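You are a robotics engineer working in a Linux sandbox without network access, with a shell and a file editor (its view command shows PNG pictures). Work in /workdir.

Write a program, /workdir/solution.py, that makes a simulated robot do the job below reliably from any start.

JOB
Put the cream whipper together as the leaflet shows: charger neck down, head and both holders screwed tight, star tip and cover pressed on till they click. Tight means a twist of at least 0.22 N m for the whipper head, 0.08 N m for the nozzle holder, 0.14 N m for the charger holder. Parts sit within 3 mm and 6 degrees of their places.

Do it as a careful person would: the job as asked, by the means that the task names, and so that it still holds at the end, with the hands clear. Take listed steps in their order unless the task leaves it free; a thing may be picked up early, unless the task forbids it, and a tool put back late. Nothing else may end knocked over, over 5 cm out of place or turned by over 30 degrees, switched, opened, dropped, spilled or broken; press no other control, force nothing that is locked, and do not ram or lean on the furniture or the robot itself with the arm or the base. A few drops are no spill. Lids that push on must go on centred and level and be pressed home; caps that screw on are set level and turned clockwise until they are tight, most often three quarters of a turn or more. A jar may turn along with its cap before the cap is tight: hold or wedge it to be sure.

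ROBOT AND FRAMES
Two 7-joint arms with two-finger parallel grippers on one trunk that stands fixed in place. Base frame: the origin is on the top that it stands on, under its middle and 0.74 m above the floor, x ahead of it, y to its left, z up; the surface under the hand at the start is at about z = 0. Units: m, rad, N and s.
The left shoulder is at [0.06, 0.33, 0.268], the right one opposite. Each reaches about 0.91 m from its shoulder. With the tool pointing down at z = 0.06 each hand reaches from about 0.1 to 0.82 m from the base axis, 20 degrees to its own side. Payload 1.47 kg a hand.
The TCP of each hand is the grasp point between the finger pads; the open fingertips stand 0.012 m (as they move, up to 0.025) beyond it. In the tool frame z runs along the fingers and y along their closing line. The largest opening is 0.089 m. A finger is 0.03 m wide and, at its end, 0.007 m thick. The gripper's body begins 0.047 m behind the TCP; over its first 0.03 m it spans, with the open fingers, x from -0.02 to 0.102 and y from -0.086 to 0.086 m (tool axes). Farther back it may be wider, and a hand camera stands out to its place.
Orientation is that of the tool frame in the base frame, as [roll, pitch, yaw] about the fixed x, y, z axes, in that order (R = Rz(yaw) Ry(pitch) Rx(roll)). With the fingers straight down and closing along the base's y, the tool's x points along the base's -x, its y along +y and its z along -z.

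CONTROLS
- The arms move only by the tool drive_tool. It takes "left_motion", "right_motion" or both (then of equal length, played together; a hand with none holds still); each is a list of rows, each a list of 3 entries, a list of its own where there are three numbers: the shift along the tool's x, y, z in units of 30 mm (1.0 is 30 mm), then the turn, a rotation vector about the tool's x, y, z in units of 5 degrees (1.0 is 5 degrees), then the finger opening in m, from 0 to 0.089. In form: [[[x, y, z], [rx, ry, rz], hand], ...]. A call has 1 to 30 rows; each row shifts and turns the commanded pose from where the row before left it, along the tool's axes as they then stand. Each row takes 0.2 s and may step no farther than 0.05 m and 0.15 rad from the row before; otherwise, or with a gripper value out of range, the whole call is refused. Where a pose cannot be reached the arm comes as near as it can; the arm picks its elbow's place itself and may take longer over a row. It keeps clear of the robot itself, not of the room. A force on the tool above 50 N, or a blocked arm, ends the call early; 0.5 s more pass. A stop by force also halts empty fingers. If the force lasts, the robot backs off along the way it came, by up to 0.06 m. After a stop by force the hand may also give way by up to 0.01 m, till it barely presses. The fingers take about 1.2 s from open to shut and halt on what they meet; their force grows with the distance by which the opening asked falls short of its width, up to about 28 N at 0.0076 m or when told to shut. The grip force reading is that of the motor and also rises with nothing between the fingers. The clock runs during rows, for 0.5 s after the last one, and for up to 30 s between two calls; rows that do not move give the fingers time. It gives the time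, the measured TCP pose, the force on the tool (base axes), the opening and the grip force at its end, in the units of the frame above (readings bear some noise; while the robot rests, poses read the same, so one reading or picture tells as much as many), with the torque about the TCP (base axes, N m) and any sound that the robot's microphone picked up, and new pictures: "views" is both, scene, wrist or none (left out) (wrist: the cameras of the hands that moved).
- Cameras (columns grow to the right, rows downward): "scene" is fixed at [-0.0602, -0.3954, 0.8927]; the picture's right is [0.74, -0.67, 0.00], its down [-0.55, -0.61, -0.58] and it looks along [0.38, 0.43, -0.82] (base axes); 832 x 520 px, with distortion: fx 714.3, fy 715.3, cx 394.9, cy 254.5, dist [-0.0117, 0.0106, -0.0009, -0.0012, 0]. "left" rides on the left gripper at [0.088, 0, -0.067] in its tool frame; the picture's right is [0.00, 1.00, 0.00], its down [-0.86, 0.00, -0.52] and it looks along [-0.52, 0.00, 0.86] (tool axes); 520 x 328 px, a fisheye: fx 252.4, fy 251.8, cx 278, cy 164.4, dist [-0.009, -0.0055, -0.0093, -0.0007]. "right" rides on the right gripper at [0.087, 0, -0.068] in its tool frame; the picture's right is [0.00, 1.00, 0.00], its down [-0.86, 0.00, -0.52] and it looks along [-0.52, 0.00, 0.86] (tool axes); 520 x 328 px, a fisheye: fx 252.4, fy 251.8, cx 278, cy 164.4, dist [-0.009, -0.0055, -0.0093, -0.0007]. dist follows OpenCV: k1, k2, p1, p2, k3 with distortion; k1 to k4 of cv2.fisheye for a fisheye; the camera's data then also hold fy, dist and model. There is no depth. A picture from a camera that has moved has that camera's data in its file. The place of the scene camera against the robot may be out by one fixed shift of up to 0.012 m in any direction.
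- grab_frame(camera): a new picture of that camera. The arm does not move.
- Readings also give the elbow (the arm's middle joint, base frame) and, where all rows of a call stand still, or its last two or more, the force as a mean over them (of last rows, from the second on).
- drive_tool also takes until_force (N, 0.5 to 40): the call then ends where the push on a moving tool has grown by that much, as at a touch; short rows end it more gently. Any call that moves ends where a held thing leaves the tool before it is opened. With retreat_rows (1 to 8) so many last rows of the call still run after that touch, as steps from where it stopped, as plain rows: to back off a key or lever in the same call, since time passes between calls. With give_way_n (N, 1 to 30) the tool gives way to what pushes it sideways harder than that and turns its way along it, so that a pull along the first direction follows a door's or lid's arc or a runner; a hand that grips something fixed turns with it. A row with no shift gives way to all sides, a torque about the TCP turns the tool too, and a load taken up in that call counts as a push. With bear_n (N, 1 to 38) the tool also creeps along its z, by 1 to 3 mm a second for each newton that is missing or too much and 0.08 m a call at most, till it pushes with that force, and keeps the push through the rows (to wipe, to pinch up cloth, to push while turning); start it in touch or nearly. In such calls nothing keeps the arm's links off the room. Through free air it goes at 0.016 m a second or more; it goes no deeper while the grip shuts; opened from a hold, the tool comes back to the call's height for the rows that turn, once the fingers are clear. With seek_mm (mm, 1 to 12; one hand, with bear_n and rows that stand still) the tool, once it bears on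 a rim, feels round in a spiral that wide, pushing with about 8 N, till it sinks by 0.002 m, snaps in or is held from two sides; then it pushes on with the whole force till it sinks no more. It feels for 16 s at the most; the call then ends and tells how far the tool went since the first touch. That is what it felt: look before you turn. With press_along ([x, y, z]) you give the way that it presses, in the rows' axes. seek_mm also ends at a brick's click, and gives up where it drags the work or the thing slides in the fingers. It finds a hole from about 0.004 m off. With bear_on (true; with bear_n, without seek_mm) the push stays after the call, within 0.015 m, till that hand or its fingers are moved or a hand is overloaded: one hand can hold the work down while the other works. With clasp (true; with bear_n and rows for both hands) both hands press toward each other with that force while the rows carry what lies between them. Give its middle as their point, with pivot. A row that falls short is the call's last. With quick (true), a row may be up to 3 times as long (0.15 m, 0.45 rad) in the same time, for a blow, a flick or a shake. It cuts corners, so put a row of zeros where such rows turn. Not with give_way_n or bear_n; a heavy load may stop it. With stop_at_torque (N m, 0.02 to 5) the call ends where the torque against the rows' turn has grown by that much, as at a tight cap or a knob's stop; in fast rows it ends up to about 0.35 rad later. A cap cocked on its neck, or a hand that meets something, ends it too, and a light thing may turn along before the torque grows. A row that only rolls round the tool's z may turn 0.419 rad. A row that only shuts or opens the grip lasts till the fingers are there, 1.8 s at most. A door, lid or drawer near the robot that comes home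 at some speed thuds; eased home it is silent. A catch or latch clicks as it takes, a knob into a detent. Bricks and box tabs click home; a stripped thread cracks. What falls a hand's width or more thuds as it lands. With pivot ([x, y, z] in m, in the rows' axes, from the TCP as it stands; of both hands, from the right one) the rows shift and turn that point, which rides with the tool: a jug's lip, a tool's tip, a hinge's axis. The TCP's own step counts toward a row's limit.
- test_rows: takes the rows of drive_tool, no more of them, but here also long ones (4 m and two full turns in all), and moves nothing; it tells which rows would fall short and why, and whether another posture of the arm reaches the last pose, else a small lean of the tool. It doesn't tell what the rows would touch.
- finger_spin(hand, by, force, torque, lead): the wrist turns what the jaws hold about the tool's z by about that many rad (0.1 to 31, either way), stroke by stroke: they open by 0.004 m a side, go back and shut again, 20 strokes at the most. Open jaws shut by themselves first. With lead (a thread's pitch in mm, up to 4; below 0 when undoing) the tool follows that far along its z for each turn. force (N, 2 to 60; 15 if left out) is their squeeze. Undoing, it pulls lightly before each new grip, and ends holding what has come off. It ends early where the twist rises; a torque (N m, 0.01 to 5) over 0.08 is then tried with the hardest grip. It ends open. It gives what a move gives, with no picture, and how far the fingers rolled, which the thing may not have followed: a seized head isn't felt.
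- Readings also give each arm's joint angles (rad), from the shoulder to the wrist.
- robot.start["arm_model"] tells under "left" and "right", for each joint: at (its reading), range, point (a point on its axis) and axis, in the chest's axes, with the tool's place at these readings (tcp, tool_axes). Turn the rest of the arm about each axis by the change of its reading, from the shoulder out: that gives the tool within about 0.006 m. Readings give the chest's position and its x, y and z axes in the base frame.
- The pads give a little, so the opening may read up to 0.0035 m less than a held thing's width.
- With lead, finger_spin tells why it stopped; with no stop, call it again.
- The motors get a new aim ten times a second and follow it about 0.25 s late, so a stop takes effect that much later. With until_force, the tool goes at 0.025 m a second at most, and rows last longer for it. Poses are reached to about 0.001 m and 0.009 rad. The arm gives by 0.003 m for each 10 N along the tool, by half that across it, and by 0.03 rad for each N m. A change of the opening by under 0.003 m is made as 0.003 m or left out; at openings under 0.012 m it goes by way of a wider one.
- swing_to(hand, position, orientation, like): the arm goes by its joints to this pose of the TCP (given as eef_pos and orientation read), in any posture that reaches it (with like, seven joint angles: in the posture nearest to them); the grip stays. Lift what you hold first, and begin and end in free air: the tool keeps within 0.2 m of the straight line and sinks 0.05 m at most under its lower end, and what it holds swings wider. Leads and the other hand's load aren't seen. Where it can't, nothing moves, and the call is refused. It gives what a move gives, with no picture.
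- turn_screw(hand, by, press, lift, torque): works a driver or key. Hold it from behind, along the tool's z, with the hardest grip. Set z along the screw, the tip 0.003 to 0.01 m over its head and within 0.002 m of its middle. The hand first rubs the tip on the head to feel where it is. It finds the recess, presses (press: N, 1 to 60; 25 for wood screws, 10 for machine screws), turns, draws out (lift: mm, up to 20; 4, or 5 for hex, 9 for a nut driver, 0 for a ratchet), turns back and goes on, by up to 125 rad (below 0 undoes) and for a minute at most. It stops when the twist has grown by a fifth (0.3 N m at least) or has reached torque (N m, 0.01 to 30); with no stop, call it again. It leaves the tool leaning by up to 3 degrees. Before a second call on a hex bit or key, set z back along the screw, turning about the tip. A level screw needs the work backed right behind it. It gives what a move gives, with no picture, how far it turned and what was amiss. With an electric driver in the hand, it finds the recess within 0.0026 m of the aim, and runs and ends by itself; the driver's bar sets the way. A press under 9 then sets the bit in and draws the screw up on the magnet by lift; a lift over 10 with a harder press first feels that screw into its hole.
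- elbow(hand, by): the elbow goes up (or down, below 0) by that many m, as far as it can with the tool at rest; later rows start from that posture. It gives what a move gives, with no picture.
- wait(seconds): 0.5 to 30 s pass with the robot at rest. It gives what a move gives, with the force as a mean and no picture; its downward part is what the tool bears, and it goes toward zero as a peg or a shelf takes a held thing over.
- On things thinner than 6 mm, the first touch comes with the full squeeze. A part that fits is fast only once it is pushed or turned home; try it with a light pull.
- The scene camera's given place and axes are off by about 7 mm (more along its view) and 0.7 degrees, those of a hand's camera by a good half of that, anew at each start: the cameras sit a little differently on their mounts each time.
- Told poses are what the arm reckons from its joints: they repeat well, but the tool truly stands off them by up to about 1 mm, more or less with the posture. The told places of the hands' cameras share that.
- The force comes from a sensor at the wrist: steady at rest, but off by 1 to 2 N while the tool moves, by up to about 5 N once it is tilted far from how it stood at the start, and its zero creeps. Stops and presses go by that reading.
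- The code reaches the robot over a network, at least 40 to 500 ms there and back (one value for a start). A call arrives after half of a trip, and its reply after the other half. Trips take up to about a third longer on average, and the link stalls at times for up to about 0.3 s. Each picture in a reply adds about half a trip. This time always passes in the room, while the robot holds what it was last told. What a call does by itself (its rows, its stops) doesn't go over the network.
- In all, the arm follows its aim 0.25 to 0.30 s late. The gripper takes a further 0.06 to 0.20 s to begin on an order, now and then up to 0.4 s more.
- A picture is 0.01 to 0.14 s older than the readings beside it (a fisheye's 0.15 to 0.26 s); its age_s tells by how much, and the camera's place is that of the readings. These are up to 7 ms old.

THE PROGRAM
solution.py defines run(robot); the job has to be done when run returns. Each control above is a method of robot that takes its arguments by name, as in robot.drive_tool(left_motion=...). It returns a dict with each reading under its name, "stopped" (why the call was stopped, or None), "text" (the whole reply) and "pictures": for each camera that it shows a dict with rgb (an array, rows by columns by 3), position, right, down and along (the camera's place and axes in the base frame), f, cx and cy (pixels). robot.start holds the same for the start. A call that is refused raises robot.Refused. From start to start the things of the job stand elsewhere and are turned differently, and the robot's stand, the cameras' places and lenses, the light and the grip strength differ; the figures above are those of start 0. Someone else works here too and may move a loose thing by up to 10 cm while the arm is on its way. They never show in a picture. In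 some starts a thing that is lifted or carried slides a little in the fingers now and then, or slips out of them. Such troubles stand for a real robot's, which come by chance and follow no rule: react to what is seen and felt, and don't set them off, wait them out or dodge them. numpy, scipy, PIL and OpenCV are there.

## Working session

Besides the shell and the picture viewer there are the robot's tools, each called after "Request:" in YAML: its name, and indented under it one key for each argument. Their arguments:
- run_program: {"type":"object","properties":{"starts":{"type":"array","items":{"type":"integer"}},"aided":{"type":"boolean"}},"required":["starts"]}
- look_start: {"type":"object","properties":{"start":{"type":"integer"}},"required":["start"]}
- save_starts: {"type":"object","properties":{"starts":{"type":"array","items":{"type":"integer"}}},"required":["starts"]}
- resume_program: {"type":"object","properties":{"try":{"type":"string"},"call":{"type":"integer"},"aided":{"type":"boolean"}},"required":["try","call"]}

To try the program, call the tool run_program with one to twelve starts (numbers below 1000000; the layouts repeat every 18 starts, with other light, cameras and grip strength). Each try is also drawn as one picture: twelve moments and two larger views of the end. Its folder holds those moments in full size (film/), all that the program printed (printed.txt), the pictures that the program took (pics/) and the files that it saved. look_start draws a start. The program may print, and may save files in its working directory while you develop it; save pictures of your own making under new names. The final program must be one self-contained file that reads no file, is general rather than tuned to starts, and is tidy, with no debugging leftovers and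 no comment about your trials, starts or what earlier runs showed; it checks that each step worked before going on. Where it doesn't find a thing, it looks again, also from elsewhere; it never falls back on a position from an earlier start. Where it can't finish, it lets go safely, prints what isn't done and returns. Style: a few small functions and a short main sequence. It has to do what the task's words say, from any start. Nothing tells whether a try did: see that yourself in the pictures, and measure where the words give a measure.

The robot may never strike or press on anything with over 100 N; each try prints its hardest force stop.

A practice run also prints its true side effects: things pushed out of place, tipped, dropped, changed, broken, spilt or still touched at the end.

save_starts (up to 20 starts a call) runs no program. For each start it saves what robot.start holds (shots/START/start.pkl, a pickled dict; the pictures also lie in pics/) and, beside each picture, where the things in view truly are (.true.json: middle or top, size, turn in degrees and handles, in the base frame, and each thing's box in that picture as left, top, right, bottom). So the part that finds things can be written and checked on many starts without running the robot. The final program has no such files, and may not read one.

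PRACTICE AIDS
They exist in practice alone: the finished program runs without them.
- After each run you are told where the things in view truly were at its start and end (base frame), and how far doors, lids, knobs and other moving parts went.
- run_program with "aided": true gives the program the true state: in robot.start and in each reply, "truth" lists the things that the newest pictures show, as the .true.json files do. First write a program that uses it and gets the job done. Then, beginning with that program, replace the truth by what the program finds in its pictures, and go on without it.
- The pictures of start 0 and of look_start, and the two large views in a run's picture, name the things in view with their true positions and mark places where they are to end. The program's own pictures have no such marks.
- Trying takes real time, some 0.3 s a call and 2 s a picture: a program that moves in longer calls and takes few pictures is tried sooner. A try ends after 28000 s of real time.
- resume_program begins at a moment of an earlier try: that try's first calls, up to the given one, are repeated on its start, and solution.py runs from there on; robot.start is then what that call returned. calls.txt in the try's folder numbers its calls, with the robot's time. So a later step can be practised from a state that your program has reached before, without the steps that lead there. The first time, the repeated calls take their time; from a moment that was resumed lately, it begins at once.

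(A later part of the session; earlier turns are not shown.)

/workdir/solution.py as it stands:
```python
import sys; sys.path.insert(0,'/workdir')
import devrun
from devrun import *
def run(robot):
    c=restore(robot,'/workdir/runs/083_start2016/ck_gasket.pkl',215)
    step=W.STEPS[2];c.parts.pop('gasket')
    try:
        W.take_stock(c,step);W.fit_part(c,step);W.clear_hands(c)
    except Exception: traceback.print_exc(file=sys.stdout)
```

```bash
cd /workdir; cat src/a_geometry.py | head -60; cat src/b_shapes.py
```

```text
import collections
import contextlib
import copy
import functools
import itertools

import cv2
import numpy as np
from scipy import ndimage
from scipy.sparse import csgraph
from scipy.spatial.transform import Rotation

MM = 0.001
X, Y, Z = np.eye(3)
inv, norm, rad = np.linalg.inv, np.linalg.norm, np.radians
RNG = np.random.default_rng(0)


class Trouble(Exception):
    """A step did not go as planned."""


class Refusal(Trouble):
    """The robot would not take a call."""


# ---------------------------------------------------------------- geometry

def turn(vector):
    return Rotation.from_rotvec(vector).as_matrix()


def frame(origin=(0, 0, 0), axes=np.eye(3)):
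    pose = np.tile(np.eye(4), np.broadcast_shapes(np.shape(origin)[:-1], np.shape(axes)[:-2]) + (1, 1))
    pose[..., :3, :3], pose[..., :3, 3] = axes, origin
    return pose


def unit(vector):
    return vector / np.maximum(norm(vector, axis=-1, keepdims=True), 1e-12)


def axes_from(z, x):
    """Axes with the given z, and with x as near to the given x as can be."""
    z = unit(np.asarray(z, float))
    y = unit(np.cross(z, x))
    return np.array([np.cross(y, z), y, z]).T


def angles_of(pose):
    """Roll, pitch and yaw."""
    yaw = np.arctan2(pose[1, 0], pose[0, 0])
    rest = turn(-yaw * Z) @ pose[:3, :3]
    return [np.arctan2(-rest[1, 2], rest[1, 1]), np.arctan2(-rest[2, 0], rest[0, 0]), yaw]


def heading(angle):
    return np.stack([np.cos(angle), np.sin(angle), 0 * angle], -1)




# ---------------------------------------------------------------- the things of the job, in mm

HERE = np.eye(4)


def mm(x=0, y=0, z=0, axes=np.eye(3)):
    return frame(np.array([x, y, z]) * MM, axes)


def rod(a, b, radius):
    a, b = np.array(a, float), np.array(b, float)
    length = norm(b - a)
    return Lathe((0, 0), (radius, 0), (radius, length), (0, length)), mm(*a, axes_from(b - a, X))


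def pipe(inner, outer, low, high):
    return Lathe((inner, low), (outer, low), (outer, high), (inner, high))


def turned(name, *outline):
    return Thing(name, [(Lathe(*outline), HERE)])


NOZZLE_PORT, CHARGER_PORT = -17.6, 14.3
BOTTLE = turned("bottle", (0, 0), (29.3, 0), (29.3, 10), (26, 10), (26, 93.5), (21.2, 106), (21.2, 118), (18.2, 118),
                (18.2, 4), (0, 4))
SLEEVE = turned("sleeve", (27.3, 0), (29.5, 0), (29.5, 45), (27.3, 45))
TUBE = turned("measuring tube", (12.3, 0), (15, 0), (17, 4), (17, 35.4), (21.2, 35.4), (21.2, 37.4), (14.6, 37.4),
              (14.6, 49.4), (12.3, 49.4))
GASKET = turned("gasket", (16.3, 0), (21.4, 0), (21.4, 5), (16.3, 5))
HEAD = Thing("head", [(Lathe((23, 0), (28.7, 0), (28.7, 32.3), (0, 32.3), (0, 29), (23, 29)), HERE),
                      (Lathe((6.1, 32), (10.2, 32), (10.2, 47.4), (8, 47.4), (8, 55.4), (6.1, 55.4)), mm(NOZZLE_PORT)),
                      (pipe(10.1, 11.9, 32, 57.4), mm(CHARGER_PORT)),
                      rod((0, 21, 36.4), (0, 34.7, 35.3), 3), rod((0, 34.7, 35.3), (0, 46.3, 8.1), 3)])
PISTON = turned("piston", (0, 0), (4.5, 0), (4.5, 7.4), (4.2, 7.4), (4.2, 9.2), (4.5, 9.2), (4.5, 26.4), (4.2, 26.4), (4.2, 28.2),
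                (4.8, 28.2), (4.8, 38), (0, 38))
NOZZLE_HOLDER = turned("nozzle holder", (9.5, 0), (11.2, 0), (11.2, 30), (5.6, 30), (5.6, 38), (0, 38), (0, 26), (9.5, 26))
CHARGER = turned("charger", (0, 0), (3.6, 0), (3.6, 8), (8.8, 17.7), (8.8, 58.8), (7.7, 61.6), (4.1, 64.6), (0, 65))
CHARGER_HOLDER = turned("charger holder", (13.4, 0), (14.9, 0), (14.9, 66.2), (11.4, 70), (0, 70), (0, 66), (13.4, 64))
TIP = turned("star tip", (7, 0), (9.6, 0), (9.6, 12), (7.4, 12), (7, 23.7), (3.8, 36), (2.8, 36), (5.5, 23.7), (5.5, 12), (7, 12))
COVER = turned("cover", (9.2, 0), (10.2, 0), (10.2, 29), (0, 29), (0, 27.5), (9.2, 27.5))
SQUAT = ("sleeve", "measuring tube", "gasket", "head")
PARTS = {part.name: part for part in (BOTTLE, SLEEVE, TUBE, GASKET, HEAD, PISTON, NOZZLE_HOLDER, CHARGER, CHARGER_HOLDER, TIP, COVER)}

BOARD = (Box((-135, -100, 0), (135, 100, 9)), HERE)
LEFT_BOARD = Thing("left board", [BOARD, (Lathe((0, 9), (18.3, 9), (18.3, 19), (15, 19), (15, 23.5), (0, 23.5)), mm(55, 50))])
RIGHT_BOARD = Thing("right board", [BOARD, (pipe(10.3, 15.8, 9, 37.5), mm(0, 55)), (pipe(6.8, 11.2, 9, 24.5), mm(-78, 55))])
LEAFLET = Thing("leaflet", [(Box((0, -210, -4), (300, 210, 0)), mm(0, 0, 5.5, turn(-rad(60) * Y)))])
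# The walls, the shelves, the next table and a height to stay under, as seen from the leaflet's foot.
WALLS = Thing("walls", [(Box(*corners), HERE) for corners in [
    ((205, -900, 0), (400, 900, 1400)), ((-1200, 745, 0), (400, 1000, 1400)), ((60, 0, 550), (220, 700, 1400)),
    ((-80, 0, 660), (220, 700, 1400)), ((-1200, -1200, 0), (400, -770, 200)), ((-1200, -1200, 820), (400, 1000, 1400))]])
TABLE = Thing("table", [(Box((-900, -900, -100), (900, 900, 0)), HERE)])
UNSEEN = Thing("what may stand there", [(Box((100, -700, 0), (700, 700, 150)), HERE), (Box((530, -700, 0), (700, 700, 280)), HERE)])
TRUNK = Thing("trunk", [(Box((-100, -50, 0), (56, 50, 115)), HERE), (Box((-900, -25, 0), (25, 25, 900)), HERE),
                        (Box((-900, -60, 680), (25, 60, 900)), HERE),
                        *[(Balls(spread(0 * Z, 0.3 * Z, 0.02), 0.065), mm(60, side * 330, -10)) for side in (1, -1)]])


def fingertip(opening):
    """How far the fingertips stand beyond the TCP, in m."""
    return np.sqrt(0.055 ** 2 - (opening / 2 - 0.009) ** 2) - 0.030


@functools.cache
def gripper(opening):
    half, tip = opening / 2, fingertip(opening * MM) / MM
    finger = [(Slab((-15, half, tip - 40), (15, half + 7, tip)), HERE),
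              (Box((-12, half + 7, tip - 40), (12, half + 13, tip - 10)), HERE),
              (Box((-8, -9, 0), (8, 6, 47)), mm(0, half + 9, tip - 41, axes_from([0, 1, -1.05], X))),
              (Box((-13, -7, 0), (13, 7, 55)), mm(0, half + 8, tip - 41, axes_from([0, 12 - half, -tip - 30], X)))]
    body = [Box((-28, -53, -100), (28, 53, -45)), Box((-36, -50, -150), (36, 50, -100)),
            Box((-58, -18, -120), (-28, 18, -78)), Box((70, -14, -100), (108, 14, -68)), Box((36, -6, -125), (70, 6, -85))]
    mirror = frame(axes=turn(np.pi * Z))
    return Thing("hand", finger + [(box, mirror @ at) for box, at in finger] + [(box, HERE) for box in body])
```

```bash
cd /workdir; timeout 400 python plan_test.py 15 3 2>&1 | cut -c1-160 | tail -26; cp whip.py solution.py; cp whip.py whip_v2.py
```

```text
== 15 cpu 111 calls 722 t 1343
   sleeve: (l lean30 z41 w7+16 8s) 144s cpu26 route1 left 2s n0 put_on route1 left 1s n0 put_on route1 left 5s n0 put_on
   measuring tube: (l lean75 z54 w29+16 3s) 204s cpu6
   gasket: (none 0s) (r lean0 z-9 w43+16 0s) (l lean30 z9 w7+16 1s) 344s cpu10
   head: (l lean0 z15 w57+16 0s) [hold left az55 [2.7 inf]] st294 st258 st288 st249 544s cpu6 handgap9
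   piston: (l lean0 z27 w10+16 1s) 602s cpu10 route1 left 3s n0 reach_for route4 left 3s n3 reach_for
   nozzle holder: (r lean90 z17 w22+16 1s) [hold left az55 [2.7 inf]] st294 st282 st283 st283 811s cpu6 handgap30
   charger: (r lean0 z41 w18+16 0s) 862s cpu2
   charger holder: (r lean90 z53 w30+16 1s) [hold left az55 [2.7 inf]] st294 st281 st282 st282 1102s cpu15 route1 right 3s n5 look_round handgap30 route1 left 1
   star tip: (none 3s) (r lean60 z-1 w19+16 5s) (l lean90 z15 w19+16 0s) 1238s cpu24 route1 left 3s n0 reach_for route4 left 3s n4 reach_for route1 left 1s n0 p
   cover: (r lean90 z17 w20+16 0s) 1322s cpu4The whipper is put together.

== 3 cpu 83 calls 712 t 1331
   sleeve: (r lean0 z33 w7+16 2s) 137s cpu5
   measuring tube: (r lean75 z54 w29+16 3s) 205s cpu10 route1 left 1s n0 watch
   gasket: (none 0s) (l lean0 z-9 w43+16 0s) (l lean30 z9 w7+16 1s) 330s cpu9 route1 left 2s n0 park
   head: (l lean0 z15 w57+16 0s) [hold left az55 [2.7 2.9]] st286 st263 st263 st202 st263 555s cpu8 route1 left 1s n0 park handgap9
   piston: (l lean0 z27 w10+16 1s) 621s cpu9 route1 left 2s n0 reach_for
   nozzle holder: (r lean75 z15 w22+16 0s) [hold left az55 [2.7 2.9]] st288 st265 st265 st265 837s cpu9 route1 left 1s n0 park handgap30
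   charger: (r lean0 z41 w18+16 0s) 890s cpu3
   charger holder: (l lean75 z49 w30+16 1s) [hold left az55 [2.7 2.9]] st284 st257 st257 st257 st257 1127s cpu12 route1 left 1s n0 reach_for route1 left 1s n0 p
   star tip: (l lean90 z13 w19+16 0s) 1219s cpu8 route1 left 2s n0 reach_for
   cover: (l lean90 z17 w20+16 0s) 1310s cpu6 route1 left 1s n0 reach_forThe whipper is put together.
```

Request:
run_program:
  starts: [3001,3002,3003,3004,3005,3006,3007,3008,3009,3010,3011,3012]
  aided: false

```text
start 3001: the program ran to its end; ended at 1588 s after 963 calls; force stops 0; side effects: none; picture: runs/085_start3001/film.png
truly, at the start (base frame, m): whipper bottle middle [0.268, -0.051, 0.059], turned -93.0 degrees; grip sleeve middle [0.379, 0.149, 0.032], turned -99.0 degrees; measuring tube middle [0.172, 0.259, 0.034], turned -125.0 degrees; gasket middle [0.349, 0.239, 0.022], turned 87.0 degrees; valve piston middle [0.351, -0.297, 0.028], turned 75.0 degrees; cream charger middle [0.388, -0.229, 0.042], turned -50.0 degrees; whipper head middle [0.438, 0.279, 0.035], turned -177.0 degrees; nozzle holder middle [0.396, -0.294, 0.021], turned 112.0 degrees; charger holder middle [0.232, -0.254, 0.024], turned 169.0 degrees; star tip middle [0.157, -0.253, 0.008], turned -162.0 degrees; tip cover middle [0.263, -0.177, 0.019], turned -2.0 degrees; drying board middle [0.313, -0.214, 0.019], turned -84.0 degrees; drying board middle [0.291, 0.191, 0.012], turned -93.0 degrees; leaflet middle [0.578, -0.029, 0.133], turned -90.0 degrees
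truly, at the end (base frame, m): whipper bottle middle [0.269, -0.05, 0.059], turned -95.0 degrees; grip sleeve middle [0.268, -0.049, 0.034], turned -140.0 degrees; whipper head middle [0.267, -0.06, 0.135], turned 169.0 degrees; nozzle holder middle [0.286, -0.053, 0.173], turned -67.0 degrees; charger holder middle [0.254, -0.047, 0.182], turned 0.0 degrees; star tip middle [0.286, -0.053, 0.202], turned 86.0 degrees; tip cover middle [0.286, -0.053, 0.211], turned -1.0 degrees
The whipper is put together.

start 3002: the program ran to its end; ended at 2788 s after 1852 calls; force stops 0; side effects: none; picture: runs/085_start3002/film.png
truly, at the start (base frame, m): whipper bottle middle [0.332, -0.131, 0.059], turned -103.0 degrees; grip sleeve middle [0.249, 0.029, 0.032], turned -155.0 degrees; measuring tube middle [0.268, 0.17, 0.034], turned -143.0 degrees; gasket middle [0.418, 0.136, 0.022], turned 89.0 degrees; valve piston middle [0.44, -0.235, 0.028], turned 125.0 degrees; cream charger middle [0.389, -0.208, 0.033], turned 3.0 degrees; whipper head middle [0.463, 0.055, 0.038], turned 4.0 degrees; nozzle holder middle [0.27, -0.304, 0.021], turned -117.0 degrees; charger holder middle [0.466, -0.308, 0.024], turned 28.0 degrees; star tip middle [0.543, -0.348, 0.008], turned 178.0 degrees; tip cover middle [0.506, -0.197, 0.015], turned 64.0 degrees; drying board middle [0.365, -0.32, 0.019], turned -90.0 degrees; drying board middle [0.363, 0.087, 0.012], turned -91.0 degrees; leaflet middle [0.632, -0.108, 0.133], turned -90.0 degrees
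truly, at the end (base frame, m): whipper bottle middle [0.334, -0.132, 0.059], turned -106.0 degrees; grip sleeve middle [0.334, -0.132, 0.034], turned -162.0 degrees; cream charger middle [0.389, -0.208, 0.033], turned 3.0 degrees; whipper head middle [0.344, -0.133, 0.135], turned -97.0 degrees; nozzle holder middle [0.214, -0.074, 0.011], turned 120.0 degrees; charger holder middle [0.466, -0.308, 0.024], turned 115.0 degrees; star tip middle [0.543, -0.348, 0.008], turned 178.0 degrees; tip cover middle [0.336, -0.115, 0.168], turned -163.0 degrees; drying board middle [0.365, -0.32, 0.019], turned -90.0 degrees
Trouble with the measuring tube: the measuring tube is not where it was.
Trouble with the nozzle holder: the nozzle holder does not sit right.
Trouble with the nozzle holder: the nozzle holder is not where it was.
Trouble with the nozzle holder: the nozzle holder is not to be found.
Trouble with the nozzle holder: the nozzle holder is not to be found.
Trouble with the nozzle holder: the nozzle holder cannot be grasped where it lies.
Trouble with the nozzle holder: the nozzle holder does not go down into its place.
Trouble with the nozzle holder: the nozzle holder does not go down into its place.
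Trouble with the nozzle holder: the nozzle holder does not go down into its place.
Stopped, since the nozzle holder could not be fitted. Still to be fitted: nozzle holder, charger, charger holder, star tip, cover.

start 3003: the program ran to its end; ended at 1738 s after 1086 calls; force stops 0; side effects: none; picture: runs/085_start3003/film.png
truly, at the start (base frame, m): whipper bottle middle [0.206, 0.007, 0.059], turned -60.0 degrees; grip sleeve middle [0.118, 0.206, 0.029], turned -83.0 degrees; measuring tube middle [0.286, 0.364, 0.019], turned 156.0 degrees; gasket middle [0.32, 0.28, 0.022], turned 90.0 degrees; valve piston middle [0.267, -0.251, 0.028], turned -109.0 degrees; cream charger middle [0.306, -0.086, 0.042], turned 116.0 degrees; whipper head middle [0.376, 0.195, 0.038], turned 161.0 degrees; nozzle holder middle [0.339, -0.201, 0.02], turned 5.0 degrees; charger holder middle [0.133, -0.091, 0.024], turned -3.0 degrees; star tip middle [0.157, -0.245, 0.017], turned 168.0 degrees; tip cover middle [0.372, -0.163, 0.019], turned -25.0 degrees; leaflet middle [0.53, 0.03, 0.133], turned -90.0 degrees; drying board middle [0.265, 0.23, 0.012], turned -90.0 degrees; drying board middle [0.265, -0.17, 0.019], turned -90.0 degrees
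truly, at the end (base frame, m): whipper bottle middle [0.204, 0.008, 0.059], turned -64.0 degrees; grip sleeve middle [0.203, 0.007, 0.034], turned -35.0 degrees; whipper head middle [0.204, -0.002, 0.135], turned -176.0 degrees; nozzle holder middle [0.221, 0.009, 0.173], turned -28.0 degrees; charger holder middle [0.189, 0.007, 0.182], turned 14.0 degrees; star tip middle [0.221, 0.009, 0.202], turned -73.0 degrees; tip cover middle [0.221, 0.009, 0.211], turned 8.0 degrees
Trouble with the head: the head cannot be lined up.
The whipper is put together.

start 3004: the program ran to its end; ended at 2043 s after 1282 calls; force stops 0; side effects: none; picture: runs/085_start3004/film.png
truly, at the start (base frame, m): whipper bottle middle [0.226, -0.05, 0.059], turned -88.0 degrees; grip sleeve middle [0.16, 0.119, 0.032], turned 140.0 degrees; measuring tube middle [0.157, 0.268, 0.034], turned -74.0 degrees; gasket middle [0.328, 0.205, 0.022], turned 84.0 degrees; valve piston middle [0.372, -0.182, 0.028], turned -98.0 degrees; cream charger middle [0.4, -0.314, 0.042], turned -39.0 degrees; whipper head middle [0.374, 0.084, 0.038], turned -20.0 degrees; nozzle holder middle [0.244, -0.196, 0.021], turned -14.0 degrees; charger holder middle [0.281, -0.082, 0.015], turned 98.0 degrees; star tip middle [0.321, -0.265, 0.017], turned 81.0 degrees; tip cover middle [0.403, -0.214, 0.019], turned -71.0 degrees; leaflet middle [0.53, -0.02, 0.133], turned -90.0 degrees; drying board middle [0.268, 0.161, 0.012], turned -96.0 degrees; drying board middle [0.271, -0.225, 0.019], turned -86.0 degrees
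truly, at the end (base frame, m): whipper bottle middle [0.226, -0.048, 0.059], turned -90.0 degrees; grip sleeve middle [0.226, -0.048, 0.034], turned 143.0 degrees; whipper head middle [0.228, -0.058, 0.135], turned -173.0 degrees; nozzle holder middle [0.244, -0.045, 0.173], turned 24.0 degrees; charger holder middle [0.212, -0.049, 0.182], turned -169.0 degrees; star tip middle [0.244, -0.045, 0.202], turned -124.0 degrees; tip cover middle [0.244, -0.046, 0.211], turned -168.0 degrees
Trouble with the gasket: stopped (left hand): the held thing left the tool; the commanded pose is now the measured one.
Trouble with the head: the head slipped out of the fingers.
The whipper is put together.

start 3005: the program ran to its end; ended at 1783 s after 1073 calls; force stops 0; side effects: none; picture: runs/085_start3005/film.png
truly, at the start (base frame, m): whipper bottle middle [0.326, 0.061, 0.059], turned -82.0 degrees; grip sleeve middle [0.346, 0.184, 0.032], turned -94.0 degrees; measuring tube middle [0.247, 0.265, 0.034], turned -149.0 degrees; gasket middle [0.425, 0.29, 0.022], turned 93.0 degrees; valve piston middle [0.439, -0.16, 0.028], turned -25.0 degrees; cream charger middle [0.222, -0.259, 0.033], turned 120.0 degrees; whipper head middle [0.454, 0.133, 0.036], turned -8.0 degrees; nozzle holder middle [0.41, -0.03, 0.011], turned 112.0 degrees; charger holder middle [0.43, -0.281, 0.022], turned -145.0 degrees; star tip middle [0.311, -0.282, 0.013], turned 9.0 degrees; tip cover middle [0.378, -0.252, 0.019], turned 64.0 degrees; leaflet middle [0.63, 0.03, 0.133], turned -90.0 degrees; drying board middle [0.372, 0.237, 0.012], turned -87.0 degrees; drying board middle [0.365, -0.17, 0.019], turned -90.0 degrees
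truly, at the end (base frame, m): whipper bottle middle [0.327, 0.059, 0.059], turned -80.0 degrees; grip sleeve middle [0.327, 0.059, 0.034], turned -114.0 degrees; whipper head middle [0.322, 0.05, 0.135], turned 148.0 degrees; nozzle holder middle [0.342, 0.05, 0.173], turned -179.0 degrees; charger holder middle [0.315, 0.067, 0.182], turned -47.0 degrees; star tip middle [0.342, 0.05, 0.202], turned -119.0 degrees; tip cover middle [0.342, 0.05, 0.211], turned -36.0 degrees
Trouble with the charger holder: the charger holder slipped out of the fingers.
The whipper is put together.

start 3006: the program ran to its end; ended at 1814 s after 1087 calls; force stops 0; side effects: none; picture: runs/085_start3006/film.png
truly, at the start (base frame, m): whipper bottle middle [0.305, -0.066, 0.059], turned -94.0 degrees; grip sleeve middle [0.246, 0.06, 0.032], turned 81.0 degrees; measuring tube middle [0.369, 0.275, 0.019], turned 159.0 degrees; gasket middle [0.42, 0.18, 0.022], turned 90.0 degrees; valve piston middle [0.225, -0.195, 0.028], turned 81.0 degrees; cream charger middle [0.449, -0.16, 0.033], turned -91.0 degrees; whipper head middle [0.411, 0.027, 0.038], turned -158.0 degrees; nozzle holder middle [0.484, -0.302, 0.021], turned 72.0 degrees; charger holder middle [0.24, -0.263, 0.024], turned -20.0 degrees; star tip middle [0.519, -0.245, 0.008], turned 34.0 degrees; tip cover middle [0.396, -0.278, 0.019], turned 141.0 degrees; leaflet middle [0.63, -0.07, 0.133], turned -90.0 degrees; drying board middle [0.358, -0.274, 0.019], turned -89.0 degrees; drying board middle [0.365, 0.13, 0.012], turned -90.0 degrees
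truly, at the end (base frame, m): whipper bottle middle [0.306, -0.065, 0.059], turned -97.0 degrees; grip sleeve middle [0.307, -0.065, 0.034], turned 48.0 degrees; whipper head middle [0.304, -0.075, 0.135], turned 171.0 degrees; nozzle holder middle [0.323, -0.067, 0.173], turned -39.0 degrees; charger holder middle [0.292, -0.062, 0.182], turned 7.0 degrees; star tip middle [0.323, -0.067, 0.202], turned 47.0 degrees; tip cover middle [0.323, -0.067, 0.211], turned 4.0 degrees; drying board middle [0.358, -0.274, 0.019], turned -89.0 degrees
The whipper is put together.

start 3007: the program ran to its end; ended at 1465 s after 986 calls; force stops 0; side effects: none; picture: runs/085_start3007/film.png
truly, at the start (base frame, m): whipper bottle middle [0.321, 0.056, 0.059], turned -78.0 degrees; grip sleeve middle [0.474, 0.204, 0.032], turned -178.0 degrees; measuring tube middle [0.224, 0.198, 0.034], turned 117.0 degrees; gasket middle [0.42, 0.294, 0.022], turned 85.0 degrees; valve piston middle [0.235, -0.183, 0.028], turned -86.0 degrees; cream charger middle [0.234, -0.277, 0.033], turned 122.0 degrees; whipper head middle [0.376, 0.217, 0.038], turned 98.0 degrees; nozzle holder middle [0.474, -0.107, 0.021], turned 138.0 degrees; charger holder middle [0.301, -0.212, 0.024], turned -171.0 degrees; star tip middle [0.403, -0.074, 0.017], turned -108.0 degrees; tip cover middle [0.465, -0.249, 0.019], turned -97.0 degrees; drying board middle [0.361, 0.248, 0.012], turned -95.0 degrees; leaflet middle [0.63, 0.03, 0.133], turned -90.0 degrees; drying board middle [0.347, -0.159, 0.019], turned -89.0 degrees
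truly, at the end (base frame, m): whipper bottle middle [0.318, 0.057, 0.059], turned -81.0 degrees; grip sleeve middle [0.319, 0.057, 0.034], turned 147.0 degrees; whipper head middle [0.312, 0.049, 0.135], turned 140.0 degrees; nozzle holder middle [0.332, 0.046, 0.173], turned -31.0 degrees; charger holder middle [0.307, 0.067, 0.182], turned -5.0 degrees; star tip middle [0.332, 0.046, 0.202], turned -125.0 degrees; tip cover middle [0.332, 0.046, 0.211], turned -7.0 degrees
The whipper is put together.

start 3008: the program ran to its end; ended at 1567 s after 973 calls; force stops 0; side effects: none; picture: runs/085_start3008/film.png
truly, at the start (base frame, m): whipper bottle middle [0.335, 0.017, 0.059], turned -76.0 degrees; grip sleeve middle [0.311, 0.251, 0.032], turned 163.0 degrees; measuring tube middle [0.184, 0.082, 0.019], turned 127.0 degrees; gasket middle [0.407, 0.236, 0.022], turned 96.0 degrees; valve piston middle [0.292, -0.27, 0.028], turned -35.0 degrees; cream charger middle [0.345, -0.213, 0.042], turned -139.0 degrees; whipper head middle [0.396, 0.129, 0.038], turned -128.0 degrees; nozzle holder middle [0.474, -0.146, 0.021], turned -140.0 degrees; charger holder middle [0.395, -0.283, 0.024], turned 131.0 degrees; star tip middle [0.428, -0.203, 0.017], turned 163.0 degrees; tip cover middle [0.294, -0.169, 0.019], turned 96.0 degrees; drying board middle [0.355, -0.215, 0.019], turned -103.0 degrees; leaflet middle [0.63, -0.02, 0.133], turned -90.0 degrees; drying board middle [0.357, 0.181, 0.012], turned -84.0 degrees
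truly, at the end (base frame, m): whipper bottle middle [0.336, 0.013, 0.059], turned -77.0 degrees; grip sleeve middle [0.336, 0.013, 0.034], turned 149.0 degrees; whipper head middle [0.329, 0.005, 0.135], turned 142.0 degrees; nozzle holder middle [0.35, 0.002, 0.173], turned 133.0 degrees; charger holder middle [0.324, 0.022, 0.182], turned -46.0 degrees; star tip middle [0.35, 0.002, 0.202], turned -126.0 degrees; tip cover middle [0.35, 0.002, 0.211], turned -28.0 degrees
The whipper is put together.

start 3009: the program ran to its end; ended at 1550 s after 960 calls; force stops 0; side effects: none; picture: runs/085_start3009/film.png
truly, at the start (base frame, m): whipper bottle middle [0.225, -0.106, 0.059], turned -76.0 degrees; grip sleeve middle [0.163, 0.103, 0.032], turned -2.0 degrees; measuring tube middle [0.237, 0.288, 0.019], turned -9.0 degrees; gasket middle [0.32, 0.18, 0.022], turned 90.0 degrees; valve piston middle [0.232, -0.356, 0.028], turned -177.0 degrees; cream charger middle [0.388, -0.264, 0.042], turned 178.0 degrees; whipper head middle [0.292, 0.023, 0.037], turned 8.0 degrees; nozzle holder middle [0.363, -0.359, 0.021], turned 122.0 degrees; charger holder middle [0.311, -0.316, 0.024], turned -122.0 degrees; star tip middle [0.258, -0.281, 0.017], turned 51.0 degrees; tip cover middle [0.361, -0.181, 0.019], turned 124.0 degrees; leaflet middle [0.529, -0.073, 0.133], turned -91.0 degrees; drying board middle [0.265, 0.13, 0.012], turned -90.0 degrees
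truly, at the end (base frame, m): whipper bottle middle [0.225, -0.106, 0.059], turned -76.0 degrees; grip sleeve middle [0.224, -0.106, 0.034], turned 80.0 degrees; whipper head middle [0.234, -0.11, 0.135], turned -112.0 degrees; nozzle holder middle [0.231, -0.089, 0.173], turned 10.0 degrees; charger holder middle [0.219, -0.119, 0.182], turned 8.0 degrees; star tip middle [0.231, -0.089, 0.202], turned -66.0 degrees; tip cover middle [0.231, -0.089, 0.211], turned 62.0 degrees; drying board middle [0.27, -0.27, 0.019], turned -92.0 degrees
The whipper is put together.

start 3010: the program ran to its end; ended at 2597 s after 1350 calls; force stops 0; side effects: none; picture: runs/085_start3010/film.png
truly, at the start (base frame, m): whipper bottle middle [0.213, 0.053, 0.059], turned -79.0 degrees; grip sleeve middle [0.222, 0.181, 0.032], turned 75.0 degrees; measuring tube middle [0.077, 0.223, 0.019], turned -84.0 degrees; gasket middle [0.32, 0.28, 0.022], turned 90.0 degrees; valve piston middle [0.405, -0.065, 0.019], turned 164.0 degrees; cream charger middle [0.249, -0.217, 0.042], turned -22.0 degrees; whipper head middle [0.318, 0.11, 0.033], turned -168.0 degrees; nozzle holder middle [0.352, -0.229, 0.021], turned -170.0 degrees; charger holder middle [0.323, -0.132, 0.024], turned 63.0 degrees; star tip middle [0.236, -0.12, 0.017], turned -24.0 degrees; tip cover middle [0.131, -0.108, 0.019], turned -95.0 degrees; leaflet middle [0.525, -0.003, 0.133], turned -90.0 degrees; drying board middle [0.265, 0.23, 0.012], turned -90.0 degrees; drying board middle [0.262, -0.135, 0.019], turned -90.0 degrees
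truly, at the end (base frame, m): whipper bottle middle [0.21, 0.058, 0.059], turned -89.0 degrees; grip sleeve middle [0.21, 0.058, 0.034], turned 67.0 degrees; whipper head middle [0.206, 0.048, 0.135], turned 162.0 degrees; nozzle holder middle [0.226, 0.052, 0.173], turned 21.0 degrees; charger holder middle [0.196, 0.062, 0.182], turned -93.0 degrees; star tip middle [0.21, 0.009, 0.008], turned -36.0 degrees; tip cover middle [0.135, -0.106, 0.019], turned 25.0 degrees
Trouble with the charger holder: the charger holder is not where it was.
Trouble with the star tip: the star tip does not sit right.
Trouble with the star tip: the star tip does not sit right.
Trouble with the star tip: the star tip cannot be grasped where it lies.
Trouble with the star tip: the star tip cannot be grasped where it lies.
Trouble with the star tip: the star tip cannot be grasped where it lies.
Trouble with the star tip: the star tip cannot be grasped where it lies.
Trouble with the star tip: the star tip cannot be grasped where it lies.
Trouble with the star tip: the star tip cannot be grasped where it lies.
Stopped, since the star tip could not be fitted. Still to be fitted: star tip, cover.

start 3011: the program ran to its end; ended at 1624 s after 1016 calls; force stops 0; side effects: none; picture: runs/085_start3011/film.png
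truly, at the start (base frame, m): whipper bottle middle [0.266, -0.05, 0.059], turned -65.0 degrees; grip sleeve middle [0.168, 0.101, 0.028], turned 5.0 degrees; measuring tube middle [0.501, 0.26, 0.019], turned -67.0 degrees; gasket middle [0.37, 0.23, 0.022], turned 90.0 degrees; valve piston middle [0.456, -0.178, 0.019], turned 95.0 degrees; cream charger middle [0.411, -0.198, 0.042], turned -22.0 degrees; whipper head middle [0.271, 0.238, 0.038], turned 177.0 degrees; nozzle holder middle [0.195, -0.293, 0.021], turned -23.0 degrees; charger holder middle [0.264, -0.278, 0.024], turned -113.0 degrees; star tip middle [0.228, -0.159, 0.017], turned -147.0 degrees; tip cover middle [0.177, -0.221, 0.019], turned 49.0 degrees; leaflet middle [0.58, -0.02, 0.133], turned -90.0 degrees; drying board middle [0.315, 0.18, 0.012], turned -90.0 degrees; drying board middle [0.297, -0.222, 0.019], turned -89.0 degrees
truly, at the end (base frame, m): whipper bottle middle [0.266, -0.05, 0.059], turned -66.0 degrees; grip sleeve middle [0.265, -0.05, 0.034], turned -11.0 degrees; whipper head middle [0.264, -0.061, 0.135], turned 173.0 degrees; nozzle holder middle [0.283, -0.052, 0.173], turned 29.0 degrees; charger holder middle [0.251, -0.049, 0.182], turned 28.0 degrees; star tip middle [0.283, -0.052, 0.202], turned -56.0 degrees; tip cover middle [0.283, -0.052, 0.211], turned -41.0 degrees
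The whipper is put together.

start 3012: the program ran to its end; ended at 1553 s after 996 calls; force stops 0; side effects: none; picture: runs/085_start3012/film.png
truly, at the start (base frame, m): whipper bottle middle [0.322, 0.07, 0.059], turned -91.0 degrees; grip sleeve middle [0.292, 0.208, 0.032], turned -88.0 degrees; measuring tube middle [0.342, 0.344, 0.034], turned 76.0 degrees; gasket middle [0.416, 0.334, 0.022], turned 91.0 degrees; valve piston middle [0.489, -0.036, 0.028], turned 22.0 degrees; cream charger middle [0.337, -0.044, 0.042], turned 1.0 degrees; whipper head middle [0.391, 0.23, 0.038], turned 22.0 degrees; nozzle holder middle [0.473, -0.102, 0.021], turned -2.0 degrees; charger holder middle [0.433, -0.213, 0.024], turned 153.0 degrees; star tip middle [0.3, -0.12, 0.017], turned -11.0 degrees; tip cover middle [0.318, -0.214, 0.019], turned 119.0 degrees; drying board middle [0.362, 0.282, 0.012], turned -89.0 degrees; drying board middle [0.365, -0.12, 0.019], turned -90.0 degrees; leaflet middle [0.627, 0.059, 0.133], turned -91.0 degrees
truly, at the end (base frame, m): whipper bottle middle [0.322, 0.071, 0.059], turned -94.0 degrees; grip sleeve middle [0.322, 0.071, 0.034], turned -109.0 degrees; whipper head middle [0.315, 0.063, 0.135], turned 140.0 degrees; nozzle holder middle [0.335, 0.059, 0.173], turned -68.0 degrees; charger holder middle [0.311, 0.08, 0.182], turned -12.0 degrees; star tip middle [0.335, 0.059, 0.202], turned -177.0 degrees; tip cover middle [0.335, 0.059, 0.211], turned -59.0 degrees; drying board middle [0.362, 0.282, 0.012], turned -89.0 degrees
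The whipper is put together.
```

```bash
cd /workdir; cmp solution.py whip.py && cmp whip.py whip_v2.py && echo same; ls runs/085_start3002 runs/085_start3002/film; ls runs/085_start3002/pics | wc -l; head -5 runs/085_start3002/calls.txt | cut -c1-250; cat ends.py; python ends.py 085
```

```text
same
runs/085_start3002:
calls.txt
film
film.png
pics
printed.txt
solution.py

runs/085_start3002/film:
00_0s.png
01_52s.png
02_170s.png
03_265s.png
04_408s.png
05_619s.png
06_946s.png
07_1195s.png
08_1473s.png
09_1813s.png
10_2514s.png
11_2788s.png
712
1 2.5 s swing_to
2 4.1 s swing_to
3 5.3 s swing_to
4 6.4 s wait
5 6.5 s grab_frame
import sys,cv2,numpy as np,glob,re
ims=[]
for d in sorted(glob.glob(f'runs/{sys.argv[1]}_start*')):
    im=cv2.imread(d+'/film.png')[600:,:640]; im=cv2.resize(im,(512,320)); cv2.putText(im,d[5:],(5,18),0,0.6,(0,255,255),2); ims.append(im)
while len(ims)%3: ims.append(ims[0]*0)
cv2.imwrite('v/ends.png',np.vstack([np.hstack(ims[i:i+3]) for i in range(0,len(ims),3)]))
```

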